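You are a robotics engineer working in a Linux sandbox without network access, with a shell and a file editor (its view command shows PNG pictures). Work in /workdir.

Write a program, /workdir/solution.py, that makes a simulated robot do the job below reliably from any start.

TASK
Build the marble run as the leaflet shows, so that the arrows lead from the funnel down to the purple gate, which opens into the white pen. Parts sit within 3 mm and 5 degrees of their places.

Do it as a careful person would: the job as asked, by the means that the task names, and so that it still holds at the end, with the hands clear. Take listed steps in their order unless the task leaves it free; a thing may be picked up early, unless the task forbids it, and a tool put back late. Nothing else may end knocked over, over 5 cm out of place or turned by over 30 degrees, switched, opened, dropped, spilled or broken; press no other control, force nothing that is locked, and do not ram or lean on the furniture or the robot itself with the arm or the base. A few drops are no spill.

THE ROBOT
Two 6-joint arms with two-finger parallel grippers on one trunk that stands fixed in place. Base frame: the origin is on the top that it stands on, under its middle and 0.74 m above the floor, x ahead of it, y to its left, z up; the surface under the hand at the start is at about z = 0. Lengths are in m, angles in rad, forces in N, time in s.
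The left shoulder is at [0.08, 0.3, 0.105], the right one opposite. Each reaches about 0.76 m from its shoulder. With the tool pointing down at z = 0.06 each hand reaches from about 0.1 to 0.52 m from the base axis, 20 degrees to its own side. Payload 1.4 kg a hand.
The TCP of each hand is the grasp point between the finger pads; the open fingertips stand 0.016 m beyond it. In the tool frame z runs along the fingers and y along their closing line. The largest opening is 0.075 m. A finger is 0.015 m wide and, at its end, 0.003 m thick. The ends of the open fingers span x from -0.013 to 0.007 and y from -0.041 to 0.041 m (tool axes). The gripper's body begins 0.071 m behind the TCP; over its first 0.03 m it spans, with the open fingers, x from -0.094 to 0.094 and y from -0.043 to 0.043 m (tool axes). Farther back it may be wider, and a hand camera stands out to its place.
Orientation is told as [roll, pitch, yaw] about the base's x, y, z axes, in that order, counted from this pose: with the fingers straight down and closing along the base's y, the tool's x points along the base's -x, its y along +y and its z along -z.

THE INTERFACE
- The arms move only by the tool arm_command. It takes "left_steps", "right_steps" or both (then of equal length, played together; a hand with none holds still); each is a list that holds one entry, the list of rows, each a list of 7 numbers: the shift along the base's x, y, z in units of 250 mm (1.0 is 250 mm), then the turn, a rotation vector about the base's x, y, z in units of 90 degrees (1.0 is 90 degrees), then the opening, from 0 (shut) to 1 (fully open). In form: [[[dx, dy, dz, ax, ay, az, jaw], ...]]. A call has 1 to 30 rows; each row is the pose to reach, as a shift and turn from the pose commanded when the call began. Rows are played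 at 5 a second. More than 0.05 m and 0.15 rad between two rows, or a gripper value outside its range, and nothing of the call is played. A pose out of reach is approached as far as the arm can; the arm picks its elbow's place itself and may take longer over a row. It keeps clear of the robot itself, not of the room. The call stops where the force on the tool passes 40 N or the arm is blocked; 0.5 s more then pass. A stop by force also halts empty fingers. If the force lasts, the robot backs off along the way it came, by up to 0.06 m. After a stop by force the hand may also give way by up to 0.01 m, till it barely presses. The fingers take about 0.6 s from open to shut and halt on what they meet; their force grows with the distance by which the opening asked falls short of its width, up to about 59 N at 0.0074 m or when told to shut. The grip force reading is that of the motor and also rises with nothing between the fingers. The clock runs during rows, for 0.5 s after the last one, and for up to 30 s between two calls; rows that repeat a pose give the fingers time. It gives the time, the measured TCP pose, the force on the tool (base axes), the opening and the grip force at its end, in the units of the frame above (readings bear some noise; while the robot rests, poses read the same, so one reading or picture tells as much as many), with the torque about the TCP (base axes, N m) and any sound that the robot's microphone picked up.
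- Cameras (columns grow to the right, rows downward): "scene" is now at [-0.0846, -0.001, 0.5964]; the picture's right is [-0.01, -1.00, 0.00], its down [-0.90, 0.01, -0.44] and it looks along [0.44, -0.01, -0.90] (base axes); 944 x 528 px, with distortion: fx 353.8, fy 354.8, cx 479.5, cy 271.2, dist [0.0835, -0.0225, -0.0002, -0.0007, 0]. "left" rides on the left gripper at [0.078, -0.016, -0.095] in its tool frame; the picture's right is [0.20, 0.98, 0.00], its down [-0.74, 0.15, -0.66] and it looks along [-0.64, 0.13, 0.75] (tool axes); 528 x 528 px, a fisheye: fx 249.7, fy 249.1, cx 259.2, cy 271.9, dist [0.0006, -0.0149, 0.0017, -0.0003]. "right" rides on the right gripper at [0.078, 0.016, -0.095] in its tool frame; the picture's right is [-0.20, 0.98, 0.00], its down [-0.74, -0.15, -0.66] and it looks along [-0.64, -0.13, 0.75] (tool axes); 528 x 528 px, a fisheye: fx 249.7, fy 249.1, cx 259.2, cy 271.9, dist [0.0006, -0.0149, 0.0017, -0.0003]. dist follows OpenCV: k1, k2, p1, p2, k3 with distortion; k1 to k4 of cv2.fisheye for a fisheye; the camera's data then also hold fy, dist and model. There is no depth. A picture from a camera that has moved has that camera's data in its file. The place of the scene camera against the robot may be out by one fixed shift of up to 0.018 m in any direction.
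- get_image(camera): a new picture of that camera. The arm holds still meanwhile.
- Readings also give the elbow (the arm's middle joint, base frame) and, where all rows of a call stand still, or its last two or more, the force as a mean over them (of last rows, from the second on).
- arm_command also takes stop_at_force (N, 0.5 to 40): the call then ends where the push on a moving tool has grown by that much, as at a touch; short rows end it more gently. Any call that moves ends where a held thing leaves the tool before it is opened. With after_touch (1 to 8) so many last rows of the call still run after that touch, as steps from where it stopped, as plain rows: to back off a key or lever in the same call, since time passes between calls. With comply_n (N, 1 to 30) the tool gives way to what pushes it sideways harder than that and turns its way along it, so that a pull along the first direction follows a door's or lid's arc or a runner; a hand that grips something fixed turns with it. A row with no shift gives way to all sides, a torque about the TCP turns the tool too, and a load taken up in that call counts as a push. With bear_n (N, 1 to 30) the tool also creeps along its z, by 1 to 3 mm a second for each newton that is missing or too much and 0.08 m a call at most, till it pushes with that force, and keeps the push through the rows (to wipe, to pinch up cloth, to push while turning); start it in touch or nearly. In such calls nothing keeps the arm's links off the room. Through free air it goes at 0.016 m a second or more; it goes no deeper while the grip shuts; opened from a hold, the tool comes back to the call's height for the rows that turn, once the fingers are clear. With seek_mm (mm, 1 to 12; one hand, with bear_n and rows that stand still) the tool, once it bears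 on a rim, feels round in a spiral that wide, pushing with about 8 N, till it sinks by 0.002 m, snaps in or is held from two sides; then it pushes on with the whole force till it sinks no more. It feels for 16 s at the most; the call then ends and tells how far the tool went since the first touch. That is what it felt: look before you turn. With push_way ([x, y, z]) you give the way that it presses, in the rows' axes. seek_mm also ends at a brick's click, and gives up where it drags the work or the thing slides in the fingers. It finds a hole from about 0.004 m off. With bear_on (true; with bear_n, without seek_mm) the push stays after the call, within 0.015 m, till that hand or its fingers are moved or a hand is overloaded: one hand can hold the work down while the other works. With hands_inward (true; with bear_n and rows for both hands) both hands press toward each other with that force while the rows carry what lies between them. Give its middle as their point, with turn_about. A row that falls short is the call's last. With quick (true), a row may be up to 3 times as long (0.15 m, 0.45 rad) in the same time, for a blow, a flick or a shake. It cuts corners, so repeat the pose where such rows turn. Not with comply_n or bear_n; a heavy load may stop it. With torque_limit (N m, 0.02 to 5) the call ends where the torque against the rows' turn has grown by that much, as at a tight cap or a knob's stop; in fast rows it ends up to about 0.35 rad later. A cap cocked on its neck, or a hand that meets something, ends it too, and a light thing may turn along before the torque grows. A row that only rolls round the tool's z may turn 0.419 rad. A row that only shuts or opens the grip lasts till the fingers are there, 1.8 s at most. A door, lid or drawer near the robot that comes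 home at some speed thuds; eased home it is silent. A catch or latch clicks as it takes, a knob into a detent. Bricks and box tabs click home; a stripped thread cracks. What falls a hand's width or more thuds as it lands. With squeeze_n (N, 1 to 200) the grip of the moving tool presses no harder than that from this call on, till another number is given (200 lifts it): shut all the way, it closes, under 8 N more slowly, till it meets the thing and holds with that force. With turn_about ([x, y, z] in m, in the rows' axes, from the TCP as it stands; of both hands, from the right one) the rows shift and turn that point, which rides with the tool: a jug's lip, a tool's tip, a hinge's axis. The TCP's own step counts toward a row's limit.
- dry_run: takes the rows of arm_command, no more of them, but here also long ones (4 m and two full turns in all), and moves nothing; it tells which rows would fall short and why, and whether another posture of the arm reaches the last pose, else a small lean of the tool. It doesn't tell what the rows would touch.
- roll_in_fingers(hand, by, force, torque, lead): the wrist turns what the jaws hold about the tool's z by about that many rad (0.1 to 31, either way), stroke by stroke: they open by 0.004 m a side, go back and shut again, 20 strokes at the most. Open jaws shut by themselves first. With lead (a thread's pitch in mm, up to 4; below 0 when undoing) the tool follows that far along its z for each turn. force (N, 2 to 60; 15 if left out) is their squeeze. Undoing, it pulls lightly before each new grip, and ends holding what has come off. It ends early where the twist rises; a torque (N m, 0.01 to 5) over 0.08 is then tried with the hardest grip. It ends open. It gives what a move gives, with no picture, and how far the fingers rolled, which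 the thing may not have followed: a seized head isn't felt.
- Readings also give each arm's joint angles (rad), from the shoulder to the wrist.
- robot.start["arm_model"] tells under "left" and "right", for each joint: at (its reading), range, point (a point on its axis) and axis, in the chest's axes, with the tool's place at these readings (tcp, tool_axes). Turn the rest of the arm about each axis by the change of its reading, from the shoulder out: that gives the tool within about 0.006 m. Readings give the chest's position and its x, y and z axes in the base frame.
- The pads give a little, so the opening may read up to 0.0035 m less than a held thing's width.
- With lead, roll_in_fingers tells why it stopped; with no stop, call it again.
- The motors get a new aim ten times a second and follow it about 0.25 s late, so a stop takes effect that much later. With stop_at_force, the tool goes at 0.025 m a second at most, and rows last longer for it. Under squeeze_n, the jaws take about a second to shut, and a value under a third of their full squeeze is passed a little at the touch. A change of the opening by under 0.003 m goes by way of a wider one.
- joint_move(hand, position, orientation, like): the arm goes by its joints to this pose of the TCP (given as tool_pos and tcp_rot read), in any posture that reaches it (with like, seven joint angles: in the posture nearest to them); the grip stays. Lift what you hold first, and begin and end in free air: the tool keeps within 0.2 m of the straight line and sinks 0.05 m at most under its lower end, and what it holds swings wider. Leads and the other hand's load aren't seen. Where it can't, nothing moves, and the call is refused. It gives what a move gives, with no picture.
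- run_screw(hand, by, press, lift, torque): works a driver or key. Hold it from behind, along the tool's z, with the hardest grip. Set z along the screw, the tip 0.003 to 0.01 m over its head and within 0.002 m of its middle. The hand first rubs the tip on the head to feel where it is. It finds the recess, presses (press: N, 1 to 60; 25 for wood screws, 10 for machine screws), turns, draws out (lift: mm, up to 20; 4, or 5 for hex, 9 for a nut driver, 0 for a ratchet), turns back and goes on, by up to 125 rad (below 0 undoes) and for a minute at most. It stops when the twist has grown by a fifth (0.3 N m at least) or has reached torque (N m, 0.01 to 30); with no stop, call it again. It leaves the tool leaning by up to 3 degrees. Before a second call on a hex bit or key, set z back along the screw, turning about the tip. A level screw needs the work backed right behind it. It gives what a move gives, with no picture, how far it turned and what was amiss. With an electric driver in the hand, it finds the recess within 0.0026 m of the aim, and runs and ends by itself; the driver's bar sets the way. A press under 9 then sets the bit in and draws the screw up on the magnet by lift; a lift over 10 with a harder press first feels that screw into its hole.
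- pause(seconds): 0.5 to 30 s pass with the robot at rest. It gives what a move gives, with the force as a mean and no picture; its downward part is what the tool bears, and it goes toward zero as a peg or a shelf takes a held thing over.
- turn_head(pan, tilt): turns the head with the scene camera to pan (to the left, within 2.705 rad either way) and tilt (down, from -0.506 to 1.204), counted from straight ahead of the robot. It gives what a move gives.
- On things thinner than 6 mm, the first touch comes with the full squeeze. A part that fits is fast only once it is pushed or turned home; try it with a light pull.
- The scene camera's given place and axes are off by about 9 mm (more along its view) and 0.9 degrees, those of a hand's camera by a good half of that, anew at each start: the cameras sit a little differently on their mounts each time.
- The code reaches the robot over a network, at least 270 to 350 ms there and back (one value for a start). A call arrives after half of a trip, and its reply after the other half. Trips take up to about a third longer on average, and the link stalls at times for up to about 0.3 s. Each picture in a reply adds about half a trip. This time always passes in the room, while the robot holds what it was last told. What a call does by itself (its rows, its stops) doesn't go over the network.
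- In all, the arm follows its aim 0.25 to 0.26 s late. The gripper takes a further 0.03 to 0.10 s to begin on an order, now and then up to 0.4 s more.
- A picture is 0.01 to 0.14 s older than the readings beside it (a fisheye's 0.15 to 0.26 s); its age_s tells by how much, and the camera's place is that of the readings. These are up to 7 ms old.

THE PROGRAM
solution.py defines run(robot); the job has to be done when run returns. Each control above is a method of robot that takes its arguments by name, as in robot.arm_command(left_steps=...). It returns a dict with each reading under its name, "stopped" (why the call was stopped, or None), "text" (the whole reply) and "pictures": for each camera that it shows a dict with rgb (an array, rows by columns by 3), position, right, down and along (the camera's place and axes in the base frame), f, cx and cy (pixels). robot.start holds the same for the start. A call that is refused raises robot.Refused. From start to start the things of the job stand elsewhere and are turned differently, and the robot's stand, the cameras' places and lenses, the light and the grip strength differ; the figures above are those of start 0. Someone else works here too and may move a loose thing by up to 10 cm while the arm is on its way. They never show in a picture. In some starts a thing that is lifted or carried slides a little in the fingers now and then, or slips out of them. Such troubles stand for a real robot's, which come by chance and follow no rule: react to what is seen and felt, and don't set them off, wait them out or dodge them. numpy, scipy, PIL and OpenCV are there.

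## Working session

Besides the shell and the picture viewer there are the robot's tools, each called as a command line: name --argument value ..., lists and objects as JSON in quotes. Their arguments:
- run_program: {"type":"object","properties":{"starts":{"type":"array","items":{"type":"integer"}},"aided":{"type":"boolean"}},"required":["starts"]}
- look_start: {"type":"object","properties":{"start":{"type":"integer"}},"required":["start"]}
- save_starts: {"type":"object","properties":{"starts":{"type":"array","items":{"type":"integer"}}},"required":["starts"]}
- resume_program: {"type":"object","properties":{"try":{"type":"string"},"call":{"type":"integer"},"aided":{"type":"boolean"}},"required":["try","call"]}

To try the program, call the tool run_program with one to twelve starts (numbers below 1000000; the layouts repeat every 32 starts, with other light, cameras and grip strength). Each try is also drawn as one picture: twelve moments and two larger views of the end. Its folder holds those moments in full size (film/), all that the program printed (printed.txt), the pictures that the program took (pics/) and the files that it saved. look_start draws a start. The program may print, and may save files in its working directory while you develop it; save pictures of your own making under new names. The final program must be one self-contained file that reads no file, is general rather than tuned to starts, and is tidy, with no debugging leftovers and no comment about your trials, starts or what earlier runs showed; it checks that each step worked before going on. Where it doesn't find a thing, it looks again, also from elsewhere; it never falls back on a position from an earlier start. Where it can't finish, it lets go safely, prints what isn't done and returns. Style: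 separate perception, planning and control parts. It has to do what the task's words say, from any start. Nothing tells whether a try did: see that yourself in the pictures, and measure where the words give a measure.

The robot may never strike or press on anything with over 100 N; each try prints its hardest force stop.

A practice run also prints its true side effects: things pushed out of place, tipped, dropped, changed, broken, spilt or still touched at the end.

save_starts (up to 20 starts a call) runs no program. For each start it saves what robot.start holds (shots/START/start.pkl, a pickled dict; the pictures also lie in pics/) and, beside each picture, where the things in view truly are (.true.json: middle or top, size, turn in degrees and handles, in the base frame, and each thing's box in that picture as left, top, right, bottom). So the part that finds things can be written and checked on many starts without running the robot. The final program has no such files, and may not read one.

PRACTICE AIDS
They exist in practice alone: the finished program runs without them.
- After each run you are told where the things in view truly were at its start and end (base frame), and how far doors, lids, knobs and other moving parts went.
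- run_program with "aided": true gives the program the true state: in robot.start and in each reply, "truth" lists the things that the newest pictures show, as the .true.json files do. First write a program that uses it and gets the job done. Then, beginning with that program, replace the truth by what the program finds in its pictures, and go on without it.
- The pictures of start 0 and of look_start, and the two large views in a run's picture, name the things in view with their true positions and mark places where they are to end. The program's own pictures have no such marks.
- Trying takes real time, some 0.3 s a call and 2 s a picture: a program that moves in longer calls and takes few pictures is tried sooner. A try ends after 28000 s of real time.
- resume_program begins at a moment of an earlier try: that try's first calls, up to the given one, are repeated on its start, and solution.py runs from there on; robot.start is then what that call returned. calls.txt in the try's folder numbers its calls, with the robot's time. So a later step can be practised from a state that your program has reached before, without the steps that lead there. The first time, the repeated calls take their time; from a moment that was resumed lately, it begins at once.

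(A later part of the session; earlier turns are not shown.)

```bash
cd /workdir/dev; cat src/36_world.py
```

```text
# ======================================================================================
# Perception: one Kalman filter over the arms' errors, the cameras' mounts and the things
# ======================================================================================

TABLE_X = (-0.03, 0.72)


def spread(shift, turn):
    """Six standard deviations, from mm and degrees (one number or three each)."""
    return np.r_[np.ones(3) * shift * MM, np.ones(3) * turn * DEG]


IN_HAND = spread((1.5, 0.3, 1.5), (0.7, 2.0, 0.7))  # of a held part, in the hand's axes, after a grip or a carry
NUDGE = spread((1.5, 1.5, 0), (0, 0, 1.0))          # of a loose thing, between two visits


class Belief:
    """A Gaussian belief over blocks of six numbers."""

    def __init__(self):
        self.mean, self.cov = np.zeros(0), np.zeros((0, 0))

    def add(self, sigma):
        block = slice(len(self.mean), len(self.mean) + 6)
        self.mean, self.cov = np.pad(self.mean, (0, 6)), np.pad(self.cov, (0, 6))
        self.blur(block, sigma)
        return block

    def blur(self, block, sigma, axes=np.eye(3)):
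        root = np.kron(np.eye(2), axes) * sigma
        self.cov[block, block] += root @ root.T

    def tie(self, block, rows):
        """Lets a new block's error follow the others: by rows times theirs."""
        mix = np.eye(len(self.mean))
        mix[block] += rows
        self.cov = mix @ self.cov @ mix.T

    def fade(self, block, keep, sigma):
        """Keeps only a share of what is known of a block whose spread, unobserved, is sigma."""
        self.mean[block] *= keep
        self.cov[block] *= keep
        self.cov[:, block] *= keep
        self.blur(block, sigma * np.sqrt(1 - keep ** 2))


class Node:
    """An estimated pose: an anchor in the parent's axes (or the base frame), and a step from it."""

    def __init__(self, belief, parent, anchor, sigma):
        self.belief, self.parent, self.anchor = belief, parent, anchor
        self.block = belief.add(sigma)

    def attach(self, parent, anchor, sigma):
        self.parent, self.anchor = parent, anchor
        self.belief.fade(self.block, 0.0, sigma)

    def blur(self, sigma, axes=np.eye(3)):
        """Adds doubt along the parent's axes, or along other axes given in those."""
        self.belief.blur(self.block, sigma, axes)

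    @property
    def doubt(self):
        return np.sqrt(np.abs(np.diag(self.belief.cov)[self.block]))

    @property
    def local(self):
        return stepped(self.anchor, self.belief.mean[self.block])

    @property
    def pose(self):
        return self.parent.pose @ self.local if self.parent else self.local

    def twists(self):
        """How the pose moves (the origin's velocity, then the turn) with each number of the belief."""
        twists = self.parent.twists() if self.parent else np.zeros((6, len(self.belief.mean)))
        axes = self.parent.pose[:3, :3] if self.parent else np.eye(3)
        twists[:, self.block] = np.block([[axes, np.cross(self.pose[:3, 3], axes.T).T], [0 * axes, axes]])
        return twists


class Thing(Node):
    """A thing on the table (no parent), in a hand or seated on the board."""
    ON_TABLE = spread((8, 8, 0), (0, 0, 4))

    def __init__(self, belief, kind, pose, camera):
        super().__init__(belief, None, pose, self.ON_TABLE)
        self.kind = kind
        self.heading_known = not kind.headings
        self.votes = np.zeros(len(kind.headings))  # for each turn from its present heading
        twists, ray = camera.twists(), pose[:3, 3] - camera.pose[:3, 3]
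        moves = twists[:3] + np.cross(twists[3:].T, pose[:3, 3]).T
        belief.tie(self.block, np.r_[moves - np.outer(ray / ray[2], moves[2]), UP[:, None] * twists[3:]])

    @property
    def fallen(self):
        return lean_of(self.pose) > 30 * DEG


class Hand:
    """Where a hand truly is for its joint readings."""
    DRIFT = np.array([2.0, 3.0, 3.0, 3.0, 3.0, 2.0]) * 1e-3  # joint errors that change with posture

    def __init__(self, belief, name, read_pose, camera_pose):
        self.belief, self.name = belief, name
        self.foot = Node(belief, None, frame(place=ARM_FOOT[name]), spread((8, 4, 4), (0.5, 1.0, 0.1)))
        self.offset = belief.add(np.array([0.7, 0.8, 1.0, 2.2, 2.0, 2.5]) * DEG)
        self.drift = belief.add(self.DRIFT)
        self.camera = Node(belief, self, inverse(read_pose) @ camera_pose, spread(4, 0.25))
        self.joints, self.slack, self.width = self.read_joints(read_pose), np.zeros(6), FULL_OPENING

    def read_joints(self, read_pose):
        return solve_joints(shifted(read_pose, -ARM_FOOT[self.name]))

    def read_pose(self, joints):
        return shifted(link_poses(joints)[..., -1, :, :], ARM_FOOT[self.name])

    def moved_to(self, read_pose):
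        change = self.read_joints(read_pose) - self.joints
        if np.isfinite(change).all():
            self.joints = self.joints + change
            self.slack = np.clip(self.slack - change, -BACKLASH, BACKLASH)
            self.belief.fade(self.drift, np.exp(-0.01 - length(change) / 1.5), self.DRIFT)

    @property
    def error(self):
        return self.belief.mean[self.offset] + self.belief.mean[self.drift] + self.slack

    def links(self, joints):
        """True poses of the joints and the hand at some readings."""
        return self.foot.pose @ link_poses(joints + self.error)

    def solve(self, poses):
        """The readings at which the hand truly has these poses."""
        return solve_joints(inverse(self.foot.pose) @ poses) - self.error

    @property
    def pose(self):
        return self.links(self.joints)[-1]

    def twists(self):
        twists = self.foot.twists()
        twists[:, self.offset] = twists[:, self.drift] = joint_twists(self.links(self.joints))
        return twists

    def gripper(self):
        """Shapes and poses of the two fingers, then of the body."""
        pose = self.pose
        return [(FINGERS[side], pose @ upright(0, side * self.width / 2)) for side in (1, -1)] + [(GRIPPER_BODY, pose)]

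    def balls(self, joints, opening, load=None):
        """Balls (..., n, 4) that cover the arm, then the hand, its fingers and its load."""
        links = self.links(joints)
        own = [HAND_BALLS, [np.r_[carry(self.camera.local, CAMERA_BALL[None, :3])[0], CAMERA_BALL[3]]], finger_balls(opening)]
        if load:
            skin = load.kind.shape.points
            own.append(np.pad(carry(load.local, skin[::len(skin) // 45]), ((0, 0), (0, 1))))
        own = np.concatenate(own)
        centres = np.concatenate([carry(links[..., joint, :, :], np.array([place])) for joint, place, _ in ARM_BALLS]
                                 + [carry(links[..., -1, :, :], own[:, :3])], -2)
        radii = np.r_[[radius for _, _, radius in ARM_BALLS], own[:, 3]]
        return np.concatenate([centres, np.broadcast_to(radii[:, None], centres.shape[:-1] + (1,))], -1)

    def screens(self, camera):
        """Balls that may hide things from a camera; its own gripper is drawn exactly and so left out."""
        balls, links = self.balls(self.joints, self.width), self.links(self.joints)
        upper_arm = np.linspace(self.foot.pose[:3, 3] - 0.05 * UP, links[2, :3, 3], 10)
        return np.r_[np.c_[upper_arm, np.full(10, 0.05)], balls[:len(ARM_BALLS)] if camera is self.camera else balls]


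@dataclass
class Sight:
    """A picture after it has been fitted."""
    picture: Picture
    camera: Node
    shown: dict = field(default_factory=dict)    # thing: number of outline points in view
    support: dict = field(default_factory=dict)  # thing: share of them that lie on an edge

    def confirms(self, thing):
        return self.shown.get(thing, 0) >= 12 and self.support[thing] >= 0.5

    def denies(self, thing):
        return self.shown.get(thing, 0) >= 25 and self.support[thing] < 0.35


class World:
    """All that is known of the robot and the table."""
    EDGE_SIGMA = 0.6      # pixels
    EDGES_PER_BODY = 25   # neighbouring edge points err alike, so more than these add nothing
    HEADING_MARGIN = 22   # mm^2

    def __init__(self, start):
        self.belief = Belief()
        self.hands = {name: Hand(self.belief, name, tool_pose(start, name), Picture(start["pictures"][name]).pose)
                      for name in HANDS}
        self.head = Node(self.belief, None, np.eye(4), spread(8, 0.2))
        self.cameras = {name: hand.camera for name, hand in self.hands.items()}
        self.cameras["scene"] = Node(self.belief, self.head, np.eye(4), spread(5, 0.5))
        self.whites = {}
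        self.things = []
        self.mirages = []  # kind and place of what a close look did not bear out
        self.table_y = (-0.35, 0.35)

    def all_of(self, kind):
        return [thing for thing in self.things if thing.kind is kind]

    def loose_parts(self):
        return [thing for thing in self.things if thing.kind in PARTS.values() and thing.parent is None]

    @property
    def board(self):
        return self.all_of(BOARD)[0]

    def bodies(self, camera, but=None):
        """Shapes and poses, in a camera's axes, of the things and then of the camera's own gripper."""
        bodies = [(thing.kind.shape, thing.pose) for thing in self.things if thing is not but]
        bodies += camera.parent.gripper() if isinstance(camera.parent, Hand) else []
        view = inverse(camera.pose)
        return [(shape, view @ pose) for shape, pose in bodies]

    def screened(self, camera, points):
        """Whether an arm stands between a camera and points given in its axes."""
        balls = np.concatenate([hand.screens(camera) for hand in self.hands.values()])
        centres = carry(inverse(camera.pose), balls[:, :3])
        along = unit(points) @ centres.T
        return ((length(centres) ** 2 - along ** 2 < (balls[:, 3] + 5 * MM) ** 2)
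                & (along > balls[:, 3]) & (along < length(points)[:, None])).any(1)

    def take_in(self, name, data):
        """Starts a sight from a camera's new picture."""
        picture, camera = Picture(data), self.cameras[name]
        if name in self.hands:
            self.hands[name].moved_to(picture.pose @ inverse(camera.anchor))
        else:
            self.head.anchor = picture.pose
            self.head.blur(spread(0.7, 0.07))
        table = np.array(list(itertools.product(np.arange(0, 0.7, 0.015), np.arange(*self.table_y, 0.015), [0])))
        points = carry(inverse(camera.pose), table)
        points = points[picture.shows(points)]
        points = points[cast(self.bodies(camera), unit(points))[0] > length(points)]
        white = table_grey(picture.sample(picture.project(points))) if len(points) >= 20 else None
        if white is not None:
            self.whites[name] = white
        picture.balance(self.whites.get(name, np.full(3, 150.0)))
        return Sight(picture, camera)

    def fit(self, sight):
        """Corrects the belief so that the outlines of things and fingers lie on the picture's edges."""
        picture, camera, belief = sight.picture, sight.camera, self.belief
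        movers = self.things + [camera.parent] * 2 * isinstance(camera.parent, Hand)
        wanted = [i for i, mover in enumerate(movers) if getattr(mover, "kind", None) not in (LEAFLET, DISH)]
        values, vectors = np.linalg.eigh(belief.cov)
        root = (vectors * np.sqrt(np.abs(values)))[:, values > 1e-14]
        camera_twists = camera.twists()
        twists = np.array([(mover.twists() - camera_twists) @ root for mover in movers])
        prior, step = belief.mean.copy(), self._first_guess(sight, twists)
        for shrink in 0.6 ** np.arange(8):
            belief.mean = prior + root @ step
            bodies = self.bodies(camera)
            borders = outline(picture, bodies, wanted)
            points = borders.seen_from([pose for _, pose in bodies])
            unsure = np.array([not getattr(mover, "heading_known", True) for mover in movers])
            keep = ~self.screened(camera, points) & ~(unsure[borders.body] & np.isin(borders.inner, INK))
            borders, points = borders[keep], points[keep]
            if not len(borders):
                belief.mean = prior
                return sight
            pull = np.einsum("ni,nij->nj", borders.normal, picture.slopes(points)) @ camera.pose[:3, :3].T
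            rows = np.einsum("ni,nij->nj", np.c_[pull, np.cross(carry(camera.pose, points), pull)], twists[borders.body])
            spans = np.maximum(3, shrink * np.clip(3 + 2.5 * length(rows), 6, 24))
            offsets, quality = find_edges(picture, borders, picture.project(points), spans)
            counts = np.bincount(borders.body, minlength=len(movers))
            trust = (quality * np.minimum(1, self.EDGES_PER_BODY / counts[borders.body])
                     * np.where(borders.inner == COLOUR["brown"], 0.15, 1) / (self.EDGE_SIGMA * spans / 3) ** 2)
            offsets = offsets + rows @ step
            for width in (1.0, 0.7, 0.5, 0.4, 0.33):
                weights = trust / (1 + ((offsets - rows @ step) / (width * spans)) ** 2) ** 2
                certainty = np.eye(len(step)) + rows.T @ (rows * weights[:, None])
                step = np.linalg.solve(certainty, rows.T @ (weights * offsets))
            if spans.max() <= 3:
                break
        belief.mean, belief.cov = prior + root @ step, root @ np.linalg.solve(certainty, root.T)
        on_edge = ramp(quality, 0, 2 * ANY_EDGE) * (np.abs(offsets - rows @ step) < 1.5)
        plain = ~np.isin(borders.inner, INK)
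        for index, thing in enumerate(self.things):
            own = (borders.body == index) & plain
            sight.shown[thing], sight.support[thing] = own.sum(), on_edge[own].sum() / max(own.sum(), 1)
        return sight

    def _first_guess(self, sight, twists):
        """Where the camera may be far off, a step of the belief that puts the things on their colours."""
        picture, pose = sight.picture, sight.camera.pose
        standing = [i for i, thing in enumerate(self.things) if thing.kind.probes and thing.parent is None]
        if not standing:
            return np.zeros(twists.shape[2])
        common = twists[standing].mean(0)
        hand = self.bodies(sight.camera)[len(self.things):]
        probes, doubt = [], 0.0
        for thing in (self.things[i] for i in standing if self.things[i].kind is not LEAFLET):
            for colour, points in thing.kind.probes.items():
                points = carry(thing.pose, MM * np.array(points, float))
                seen = carry(inverse(pose), points)
                points = points[picture.shows(seen, 20) & np.isinf(cast(hand, unit(seen))[0])]
                if len(points):
                    moves = common[:3] + np.cross(common[3:].T, points[:, None]).swapaxes(1, 2)
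                    probes.append((colour, points, moves))
                    doubt = max(doubt, np.sqrt((moves[0] ** 2).sum()) * picture.focal[0] / length(points[0] - pose[:3, 3]))
        if doubt < 10:
            return np.zeros(twists.shape[2])
        basis = np.linalg.svd(common, full_matrices=False)[2]
        random, middle, width = np.random.default_rng(0), np.zeros(6), 1.2 * np.eye(6)
        for softness in (9, 6, 4, 3, 2):
            trials = middle + random.normal(size=(500, 6)) @ width
            score = -0.3 * (trials ** 2).sum(1)
            for colour, points, moves in probes:
                moved = carry(inverse(pose), points + np.einsum("nij,tj->tni", moves @ basis.T, trials))
                layer = cv2.GaussianBlur(picture.colour_map(colour), (0, 0), softness)
                score += picture.sample(picture.project(moved), layer).sum(1)
            best = trials[np.argsort(-score)[:40]]
            middle, width = best.mean(0), 1.3 * np.linalg.cholesky(np.cov(best.T) + 1e-4 * np.eye(6)).T
        return middle @ basis

    def search(self, sight, kind, x_range, y_range, but=None):
        """Poses of things of a kind that the picture shows and that are not known yet, the best first."""
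        picture, view = sight.picture, inverse(sight.camera.pose)
        margin = kind.shape.reach + 20 * MM
        overhead = Overhead(picture, view, *((low - margin, high + margin) for low, high in (x_range, y_range)))
        seeds = (colour_seeds(overhead, kind, np.eye(4), kind.search_turns) if kind.probes
                 else rim_seeds(overhead, 27.5 * MM, 42 * MM))
        seeds = [seed for seed in seeds if x_range[0] < seed[0, 3] < x_range[1] and y_range[0] < seed[1, 3] < y_range[1]]
        if kind is LEAFLET:
            return seeds[:1]
        taken = Room([(thing.kind.blocks, thing.pose) for thing in self.things if thing is not but])
        others, found = self.bodies(sight.camera, but), []
        seeds = itertools.islice((seed for seed in seeds if not taken.holds(kind, seed)), 16)
        trials = [polish(picture, view, kind, seed, others) for seed in seeds]
        trials = [(score - 0.15 * sum(seen is kind and length(place - pose[:3, 3]) < 12 * MM for seen, place in self.mirages), pose)
                  for score, pose, _ in trials]
        for score, pose in sorted(trials, key=lambda trial: -trial[0]):
            if score > 0.45 and not taken.holds(kind, pose):
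                found.append(pose)
                taken.add(kind.blocks, pose)
        return found

    def missing(self):
        return EXPECTED - Counter(thing.kind for thing in self.things)

    def complete(self, sight):
        """Adds those of the missing things that the picture clearly shows."""
        known = len(self.things)
        for kind, count in self.missing().items():
            for pose in self.search(sight, kind, TABLE_X, self.table_y)[:count]:
                self.things.append(Thing(self.belief, kind, pose, sight.camera))
        if len(self.things) > known:
            self.fit(sight)
            self.things[known:] = [thing for thing in self.things[known:]
                                   if thing.kind in (LEAFLET, DISH) or sight.support.get(thing, 0) >= 0.55]

    def follow_slide(self, sight, thing):
        """Moves a held part along the finger pads to where the picture shows it, if it has slid there."""
        hand, camera = thing.parent, sight.camera
        pads = hand.pose[:3, :3] @ axis_turn(0, np.pi / 2)
        score, pose, before = polish(sight.picture, inverse(camera.pose), thing.kind, thing.pose,
                                     self.bodies(camera, thing), pads, turns=4)
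        if score > before + 0.12:
            thing.attach(hand, inverse(hand.pose) @ pose, IN_HAND)

    def judge_heading(self, sight, thing):
        """Turns a chute or the gate to the heading that suits the looks at it best, and notes if that is sure."""
        kind, camera = thing.kind, sight.camera
        thing.votes += heading_scores(sight.picture, kind, inverse(camera.pose) @ thing.pose, self.bodies(camera, thing))
        turns, best = np.array(kind.headings), thing.votes.argmax()
        margin = thing.votes[best] - thing.votes[np.abs(wrap(turns - turns[best])) > 35 * DEG].max()
        if thing.votes[best] > thing.votes[0] + 3:
            thing.anchor = frame(thing.anchor[:3, :3] @ axis_turn(2, turns[best]), thing.anchor[:3, 3])
            thing.votes = np.roll(thing.votes, -best)
            thing.blur(spread(0, (0, 0, 6)))
        thing.heading_known = margin > self.HEADING_MARGIN
        return margin
```

```bash
cd /workdir/dev; cat src/50_plan.py
```

```text
# ======================================================================================
# Planning
# ======================================================================================

TILTS = np.arange(-50, 61, 10) * DEG  # about the closing line; positive lowers the camera
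FLAT_TILTS = np.r_[70:181:10, -170:-59:10] * DEG  # for parts that lie, and for far slots high up
PAD = 4 * MM                          # the middle of the pads lies this far beyond the TCP
AROUND = np.arange(24) * 15 * DEG


def grasp_pose(yaw, tilt, height, along=0.0):
    """A hand pose in a thing's axes, with the pads' middle on the thing's middle line."""
    return upright(along, 0, height, yaw) @ frame(axis_turn(1, -np.asarray(tilt))) @ frame(place=(0, 0, PAD))


@dataclass(frozen=True)
class Way:
    """How a hand comes to a part and leaves it."""
    spare: float        # opening beyond the part's width
    back: float         # straight run along the hand's axis
    table_lift: float   # straight rise of the part over the table
    tower_lift: float   # and over its slot
    cost: float

    def opening(self, width):
        return min(width + self.spare, FULL_OPENING)

    def entry(self, hold):
        return hold @ frame(place=(0, 0, self.back))

    def lift(self, on_tower):
        return (self.tower_lift if on_tower else self.table_lift) * UP


WAYS = (Way(30 * MM, 60 * MM, 55 * MM, 34 * MM, 0.0), Way(30 * MM, 28 * MM, 15 * MM, 19 * MM, 1.5),
        Way(14 * MM, 28 * MM, 15 * MM, 19 * MM, 3.0))


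@dataclass
class Grasps:
    """Ways to hold a kind of part. Those in one row differ only by a turn that the part does not show."""
    poses: np.ndarray
    widths: np.ndarray
    costs: np.ndarray
    makeshift: np.ndarray  # at the very top: from any side, but less good for pressing the part home

    @classmethod
    def of(cls, kind):
        if kind.round:
            firm = [(AROUND, 0, 0)]
        elif len(kind.sockets) == 2:
            firm = [([yaw], along * MM, abs(along) / 30) for yaw in (0, np.pi) for along in (0, -18, 18)]
        else:
            firm = [([(yaw + aside) * DEG], 0, 0.7 * (yaw == 0) + (aside / 45) ** 2)
                    for yaw in (0, 180) for aside in (-40, -20, 0, 20, 40)]
        rows = [(grasp_pose(np.array(yaws), tilt, kind.grip_height, along), kind.grip_width, cost, False, tilt)
                for yaws, along, cost in firm for tilt in (*TILTS, 45 * DEG, *FLAT_TILTS)]
        rows += [(grasp_pose(yaws, tilt, kind.top_grip_height, along), kind.top_grip_width, 3.0, True, tilt)
                 for yaws in ([AROUND] if kind.round else AROUND[:, None]) for along in kind.sockets for tilt in TILTS]
        part = Room([(kind.blocks, np.eye(4))])
        poses, widths, costs, makeshift, tilts = map(np.array, zip(*(row for row in rows if cls.fits(part, row[0][0], row[1]))))
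        return cls(poses, widths, costs + 1.5 * (tilts - 15 * DEG) ** 2, makeshift)

    @staticmethod
    def fits(part, pose, width):
        """Whether a hand at that pose touches the part with nothing but its pads, even if it is a little off."""
        fingers = finger_balls(width)
        balls = np.r_[HAND_BALLS, [NOMINAL_CAMERA_BALL], fingers[fingers[:, 0] > 50 * MM]]
        skin = np.concatenate([FINGERS[side].points[::2] + [error, side * (width / 2 + MM), -1.5 * MM]
                               for side in (1, -1) for error in (-5 * MM, 5 * MM)])
        return part.gaps(carry(pose, balls[:, :3]), balls[:, 3]).min() > 5 * MM and part.gaps(carry(pose, skin)).min() > -MM / 2

    def __getitem__(self, rows):
        return Grasps(*(column[rows] for column in vars(self).values()))


@dataclass
class Move:
    """One carry: a hand takes a thing with a grasp and sets it down at goal, in a slot or on the table.

    With no goal, any free place on the table will do.
    """
    hand: Hand
    thing: Thing
    grasp: np.ndarray
    width: float
    goal: np.ndarray
    slot: Slot
    cost: float


def by_cost(move):
    return move.cost


def cheapest(moves):
    return min((move for move in moves if np.isfinite(move.cost)), key=by_cost, default=None)


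class Planner:
    RELAY_COST = 3.0      # of setting a part down and taking it anew
    MAKESHIFT_COST = 7.0  # of seating a part with a makeshift grasp
    PERCH_COST = 12.0     # of using the tower to set a part down in passing
    RELEASE_LEANS = np.array([0, 25, 90, 135]) * DEG
    PATH_MARGINS = (28 * MM, 16 * MM, 8 * MM)
    LEVERS = np.array([0.45, 0.45, 0.35, 0.25, 0.2, 0.12])  # travel of the hand per rad of each joint

    def __init__(self, world):
        self.world = world
        self.grasps = {kind: Grasps.of(kind) for kind in PARTS.values()}
        self.keep_out = {name: Room([([block], np.eye(4)) for block in keep_out(SIDE[name])]) for name in HANDS}
        self.failures = []  # hand and pose of grasps that did not work

    def room(self, hand, *but):
        """What a hand must keep clear of, with the other arm parked."""
        room = Room([(thing.kind.blocks, thing.pose) for thing in self.world.things
                     if thing not in but and not isinstance(thing.parent, Hand)])
        for block in ROBOT_BLOCKS:
            room.add([block])
        for other in self.world.hands.values():
            if other is not hand:
                room.add([(x, y, 0, 0, r, z - r, z + r) for x, y, z, r in other.balls(PARKED, FULL_OPENING) / MM])
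                room.add([(80, 300 * SIDE[other.name], 0, 0, 45, 60, 250)])
        return room

    def clearance(self, hand, joints, opening, room, load=None, table_allowance=0.0):
        """The least gap to the room, the table, the walls at its sides, the upper arm and the keep-out."""
        balls = hand.balls(joints, opening, load)
        centres, radii = balls[..., :3], balls[..., 3]
        right, left = self.world.table_y
        gaps = np.minimum.reduce([room.gaps(centres, radii), centres[..., 1] - radii - right,
                                  left + 0.15 - centres[..., 1] - radii,
                                  centres[..., 2] - radii + table_allowance * (radii < 6 * MM)])
        shoulder, elbow = (hand.links(joints)[..., joint, None, :3, 3] for joint in (1, 2))
        reach, way = centres[..., len(ARM_BALLS):, :] - shoulder, elbow - shoulder
        share = np.clip((reach * way).sum(-1) / (way * way).sum(-1), 0, 1)
        own = length(reach - share[..., None] * way) - radii[..., len(ARM_BALLS):] - UPPER_ARM_RADIUS
        fingers = finger_balls(opening)
        barred = self.keep_out[hand.name].gaps(carry(hand.read_pose(joints), fingers[:, :3]), fingers[:, 3])
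        return np.minimum.reduce([gaps.min(-1), own.min(-1), barred.min(-1) + 2 * MM])

    @staticmethod
    def posture_cost(joints, leeway=0.0):
        """Grows near the joints' limits, at full stretch and with a wrist bent aside; inf beyond."""
        margin = np.minimum(joints - JOINT_LOW, JOINT_HIGH - joints).min(-1)
        elbow, aside, roll = joints[..., 2], joints[..., 4], joints[..., 5]
        cost = 2.5 * ramp(margin, 0.25, 0.05) ** 2 + 3 * ramp(elbow, -0.6, -1.15) ** 2 + 0.8 * aside ** 2 + 0.08 * roll ** 2
        within = (margin > 0.06 - 0.04 * leeway) & (elbow > -1.15 - 0.08 * leeway) & (np.abs(aside) < 1.1 + 0.1 * leeway)
        return np.where(within, cost, np.inf)

    def _rate_way(self, hand, holds, width, way, on_tower, room, leeway):
        entries = way.entry(holds)
        joints = hand.solve(np.stack([holds, (holds + entries) / 2, entries, shifted(holds, way.lift(on_tower))]))
        costs = self.posture_cost(joints, leeway).max(0) + way.cost
        usable = np.isfinite(costs)
        if usable.any():
            gaps = self.clearance(hand, joints[:, usable], way.opening(width), room, table_allowance=13 * MM).min(0)
            costs[usable] += np.where(gaps > (2 - 2.5 * leeway) * MM, 5 * ramp(gaps, 18 * MM, 2 * MM) ** 2, np.inf)
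        return costs

    def rate(self, hand, holds, width, on_tower, room, leeway=0.0):
        """The cost of each hand pose as a place to take or leave a part, and the best of the WAYS there.

        Plans keep some reserve to the limits; a leeway of 1 gives it up.
        """
        costs, ways = np.full(holds.shape[:-2], np.inf), np.zeros(holds.shape[:-2], int)
        least = np.where(lean_of(holds) < 85 * DEG, self.posture_cost(hand.solve(holds), leeway), np.inf)
        for index, way in enumerate(WAYS):
            worth = least + way.cost < costs
            if worth.any():
                trial = self._rate_way(hand, holds[worth], width, way, on_tower, room, leeway)
                ways[worth] = np.where(trial < costs[worth], index, ways[worth])
                costs[worth] = np.minimum(trial, costs[worth])
        for failed in (pose for failed_hand, pose in self.failures if failed_hand is hand):
            alike = ramp(np.abs(holds[..., :3, :3] - failed[:3, :3]).max((-1, -2)), 1.0, 0.0)
            costs += (length(holds[..., :3, 3] - failed[:3, 3]) < 25 * MM) * (0.7 + 2.0 * alike)
        return costs, ways

    def best_hold(self, hand, thing, holds, width, on_tower):
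        """Of some hand poses at a part, the best with its way, or None; the first is preferred."""
        costs, ways = self.rate(hand, holds, width, on_tower, self.room(hand, thing), leeway=1.0)
        best = (costs + 0.4 * (np.arange(len(costs)) > 0)).argmin()
        return (holds[best], WAYS[ways[best]]) if np.isfinite(costs[best]) else None

    def _stations(self, thing, grasps, poses, leeway, room_of=None):
        """Costs (part's poses, hands, rows, columns) of holding a part with these grasps at these poses."""
        costs = np.full((len(poses), len(HANDS), *grasps.poses.shape[:2]), np.inf)
        on_tower = poses[:, 2, 3] > FIRST_FOOT / 2
        for side, hand in enumerate(self.world.hands.values()):
            room = self.room(hand, *(room_of or [thing]))
            for width, high in itertools.product(set(grasps.widths), set(on_tower)):
                rows, places = np.flatnonzero(grasps.widths == width), np.flatnonzero(on_tower == high)
                for batch in np.array_split(places, 1 + len(places) * len(rows) * costs.shape[3] // 6000):
                    holds = poses[batch, None, None] @ grasps.poses[rows]
                    costs[batch[:, None], side, rows] = self.rate(hand, holds, width, high, room, leeway)[0]
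        return costs + grasps.costs[:, None] / 2

    def _free_spots(self, thing, count):
        """Poses on the table, clear of everything else, where a part may be set down in passing."""
        kind, (right, left), random = thing.kind, self.world.table_y, np.random.default_rng(len(self.failures))
        x, y, turn = np.array(list(itertools.product(
            np.arange(0.12, 0.5, 0.04), np.arange(max(right + 0.12, -0.6), min(left - 0.12, 0.6), 0.04),
            [0] if kind.round else AROUND[::2]))).T
        spots = upright(x, y, 0, random.choice(AROUND, len(x)) if kind.round else turn)
        skin = kind.shape.points[::len(kind.shape.points) // 40]
        gaps = self.room(self.world.hands["left"], thing).gaps(carry(spots, skin)).min(1)
        costs = 2 * ramp(gaps, 45 * MM, 15 * MM)
        order = np.argsort(costs + 2.5 * np.abs(y) + random.uniform(0, 1, len(spots)))
        order = order[gaps[order] > 15 * MM][:count]
        return spots[order], costs[order]

    def _move(self, thing, grasps, take, leave, goals, slots, further):
        """The best carry, from the costs of taking, of leaving at each goal and of what follows there."""
        total = take.min(-1) + leave.min(-1) + further[:, None, None]
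        goal, side, row = np.unravel_index(total.argmin(), total.shape)
        grasp = grasps.poses[row, take[side, row].argmin()]
        end = goals[goal] @ grasps.poses[row, leave[goal, side, row].argmin()] @ inverse(grasp)
        return Move(self.world.hands[HANDS[side]], thing, grasp, grasps.widths[row], end, slots[goal], total.min())

    def _ends(self, thing, slot, leeway):
        grasps, goal = self.grasps[thing.kind], self.world.board.pose @ slot.on_board
        take, leave = self._stations(thing, grasps, np.array([thing.pose, goal]), leeway)
        return grasps, goal, take, leave + self.MAKESHIFT_COST * grasps.makeshift[:, None]

    def _direct(self, thing, slot, leeway):
        grasps, goal, take, leave = self._ends(thing, slot, leeway)
        return self._move(thing, grasps, take, leave[None], [goal], [slot], np.zeros(1))

    def _relayed(self, thing, slot, perches, leeway):
        """The best carry to a spot from which the part gets to the slot in one or two more.

        Perches are free spigots: there the hand can lie flatter than on the table.
        """
        grasps, _, take, leave = self._ends(thing, slot, leeway)
        jitter, rows = np.random.default_rng(0).uniform(0, 2, len(grasps.costs)), set(np.argsort(grasps.costs)[:6])
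        for costs in (*take.min(-1), *leave.min(-1)):
            rows |= {row for row in np.argsort(costs + jitter)[:20] if np.isfinite(costs[row])}
        rows = sorted(rows)
        grasps, take, leave = grasps[rows], take[:, rows], leave[:, rows]
        spots, costs = self._free_spots(thing, 50 if thing.kind.round else 220)
        slots = [None] * len(spots) + perches
        spots = np.array([*spots, *(self.world.board.pose @ perch.on_board for perch in perches)])
        costs = self.RELAY_COST + np.r_[costs, [self.PERCH_COST] * len(perches)]
        at_spots = self._stations(thing, grasps, spots, leeway)
        between = at_spots.min(-1)
        at_once = costs + (between + leave.min(-1)).min((1, 2))
        onward = np.minimum(leave.min(-1), (between + at_once[:, None, None]).min(0))
        return self._move(thing, grasps, take, at_spots, spots, slots, costs + (between + onward).min((1, 2)))

    def _removal(self, thing, leeway):
        """The best way to pick a part up that is only to be set down upright on a free place."""
        grasps = self.grasps[thing.kind]
        take = self._stations(thing, grasps, thing.pose[None], leeway)[0] + grasps.costs[:, None] / 2
        side, row, column = np.unravel_index(take.argmin(), take.shape)
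        return Move(self.world.hands[HANDS[side]], thing, grasps.poses[row, column], grasps.widths[row], None, None, take.min())

    def _clearings(self, thing, leeway):
        """Carries that take away a loose neighbour, if the part can be grasped without its neighbours."""
        grasps, loose = self.grasps[thing.kind], self.world.loose_parts()
        take = self._stations(thing, grasps, thing.pose[None], leeway, loose)[0]
        side, row, column = np.unravel_index(take.argmin(), take.shape)
        if np.isinf(take.min()):
            return []
        hand = self.world.hands[HANDS[side]]
        balls = hand.balls(hand.solve(thing.pose @ grasps.poses[row, column]), FULL_OPENING)
        return [self._removal(other, leeway) for other in loose if other is not thing
                and Room([(other.kind.blocks, other.pose)]).gaps(balls[:, :3], balls[:, 3]).min() < 10 * MM]

    def _toward(self, slot, things, perches, leeway):
        """The best carry of one of these things toward a slot, or None."""
        fallen = [thing for thing in things if thing.fallen]
        things = [thing for thing in things if not thing.fallen]
        moves = [self._removal(thing, leeway) for thing in fallen] + [self._direct(thing, slot, leeway) for thing in things]
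        if min(map(by_cost, moves), default=0) > self.RELAY_COST + 2.5:
            easiest = sorted(things, key=lambda thing: self._removal(thing, leeway).cost)[:2]
            moves += [self._relayed(thing, slot, perches, leeway) for thing in easiest]
        return cheapest(moves)

    def _next(self, slots, leeway):
        world, loose = self.world, self.world.loose_parts()
        ahead = Room([(slot.kind.blocks, world.board.pose @ slot.on_board) for slot in slots])
        in_the_way = [thing for thing in loose if ahead.gaps(carry(thing.pose, thing.kind.shape.points)).min() < 8 * MM]
        moves = []
        for slot in slots:
            perches = [Slot(slot.kind, other.storey, other.pegs) for other in slots
                       if other is not slot and other.storey and len(other.pegs) == len(slot.pegs) == 1 and not in_the_way]
            things = [thing for thing in in_the_way or loose if thing.kind is slot.kind]
            moves += filter(None, [self._toward(slot, things, perches, leeway)])
        if in_the_way:
            return cheapest(moves if len(in_the_way) == 1 else []) or cheapest(self._removal(thing, leeway) for thing in in_the_way)
        return cheapest(move for move in moves if move.slot not in (None, *slots)) or cheapest(moves)

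    def next_move(self, slots):
        """The best carry toward filling one of the slots, or None. One that needs a perch goes first."""
        wanted = [thing for thing in self.world.loose_parts() if thing.kind in [slot.kind for slot in slots]]
        for leeway in (0.0, 0.8):
            if move := (self._next(slots, leeway)
                        or cheapest(move for thing in wanted for move in self._clearings(thing, leeway))):
                return move
        return None

    def unloading(self, hand, thing):
        """The carry that sets a held part down on the table, or None.

        If the hold does not allow it upright, it is set down so that it tips upright, or else on its side.
        """
        kind, grasp, room = thing.kind, inverse(thing.local), self.room(hand, thing)
        spots, spot_costs = self._free_spots(thing, 400)
        for lean in self.RELEASE_LEANS:
            rests = np.array([kind.resting(lean, roll) for roll in (AROUND if len(kind.sockets) == 1 else (0, np.pi))])
            goals = spots[:, None] @ rests[lean_of(rests @ grasp) < 62 * DEG][::1 if kind.round or lean else 6]
            costs = spot_costs[:, None] + self.rate(hand, goals @ grasp, hand.width, False, room, 0.5)[0]
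            if np.isfinite(costs).any():
                return Move(hand, thing, grasp, hand.width + 1.5 * MM, goals.reshape(-1, 4, 4)[costs.argmin()], None, costs.min())
        return None

    def vantage(self, hand, point, distance, margin, shunned):
        """Joints from which the hand's camera sees a point, if possible not from the shunned places; or None."""
        yaw, tilt, back, aside = np.array(list(itertools.product(
            AROUND, np.arange(-40, 61, 10) * DEG, distance * np.array([1, 1.4, 2, 3]), (0, -1, 1)))).T
        poses = frame(place=point) @ grasp_pose(yaw, tilt, 0.0) @ upright(-0.15 * back, aside * (0.07 + 0.4 * back), back)
        joints = hand.solve(poses)
        costs = self.posture_cost(joints) + back / distance + (tilt + 10 * DEG) ** 2 + 1.5 * np.abs(aside)
        usable = np.isfinite(costs)
        costs[usable] += np.where(self.clearance(hand, joints[usable], FULL_OPENING, self.room(hand)) > margin, 0, np.inf)
        sides = unit((poses @ hand.camera.local)[:, :3, 3] - point)
        for eye in shunned:
            costs += 4 * ramp(length(sides - unit(eye - point)), 0.8, 0.0)
        return joints[costs.argmin()] if np.isfinite(costs.min()) else None

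    def route(self, hand, goal, opening, load=None):
        """Rows of joints that lead the arm to goal clear of everything; or None."""
        room = self.room(hand, load)
        ends = np.array([hand.joints, goal])
        end_gaps, end_places = self.clearance(hand, ends, opening, room, load), hand.links(ends)[:, -1, :3, 3]

        def leg(start, end):
            joints = np.linspace(start, end, 2 + int(np.abs(end - start) @ self.LEVERS / 0.008))
            from_ends = length(hand.links(joints)[:, -1, None, :3, 3] - end_places)
            return joints, self.clearance(hand, joints, opening, room, load), (end_gaps + 0.15 * from_ends).min(1)

        nodes = self._waypoints(hand, ends)
        nodes = np.r_[ends, nodes[self.clearance(hand, nodes, opening, room, load) > np.minimum(end_gaps.min(), 0.02)]]
        legs = {}
        for margin in self.PATH_MARGINS:
            lengths = length((nodes[:, None] - nodes) * self.LEVERS) + 0.05
            for _ in range(150):
                previous = dijkstra(lengths, indices=1, return_predecessors=True)[1]
                if previous[0] < 0:
                    break
                path = [0]
                while path[-1] != 1:
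                    path.append(previous[path[-1]])
                for pair in zip(path, path[1:]):
                    if pair not in legs:
                        legs[pair] = leg(*nodes[list(pair)])
                    _, gaps, at_hand = legs[pair]
                    if (gaps < np.minimum(margin, at_hand) - 3 * MM).any():
                        lengths[pair] = lengths[pair[::-1]] = 0
                        break
                else:
                    return np.concatenate([self._paced(hand, *legs[pair][:2]) for pair in zip(path, path[1:])])
        return None

    def _waypoints(self, hand, ends):
        """Postures above the two ends, between them and scattered about."""
        poses = hand.links(ends)[:, -1]
        raised = [hand.solve(shifted(poses, height * UP)) for height in (0.04, 0.09, 0.16)]
        raised += [hand.solve(poses @ frame(place=(0, 0, back))) for back in (0.05, 0.11)]
        raised += [ends + share * (PARKED - ends) * [0, 1, 1, 1, 1, 0] for share in (0.15, 0.3, 0.55, 1.0)]
        random = np.random.default_rng(0)
        between = ends[0] + random.uniform(0, 1, (50, 1)) * (ends[1] - ends[0])
        between += random.uniform(0, 0.7, (50, 1)) * (PARKED - between) * [0, 1, 1, 1, 1, 0] + random.normal(0, 0.15, (50, 6))
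        nodes = np.concatenate(raised + [np.mean(raised, 1), between, [PARKED]])
        return nodes[np.minimum(nodes - JOINT_LOW, JOINT_HIGH - nodes).min(1) > 0.03]

    def _paced(self, hand, joints, gaps):
        """Thins a leg out to rows: short ones near things and at its ends, where the lagging arm cuts corners."""
        poses = hand.links(joints)[:, -1]
        travel = length(np.diff(carry(poses, MM * np.array([[0, 0, 0], [-90, 0, 90], [90, 0, 90]])), axis=0)).max(1)
        turn = Rotation.from_matrix(poses[1:, :3, :3] @ np.swapaxes(poses[:-1, :3, :3], 1, 2)).magnitude()
        done = np.cumsum(travel)
        stride = np.minimum.reduce([0.010 + 0.6 * np.maximum(gaps[1:], 0), 0.016 + 0.7 * np.minimum(done, done[-1] - done)])
        time = np.r_[0, np.cumsum(np.maximum(travel / np.minimum(stride, 0.044), turn / 0.13) + 1e-9)]
        shares = np.interp(np.linspace(0, time[-1], 2 + int(time[-1]))[1:], time, np.linspace(0, 1, len(joints)))
        return joints[0] + shares[:, None] * (joints[-1] - joints[0])
```

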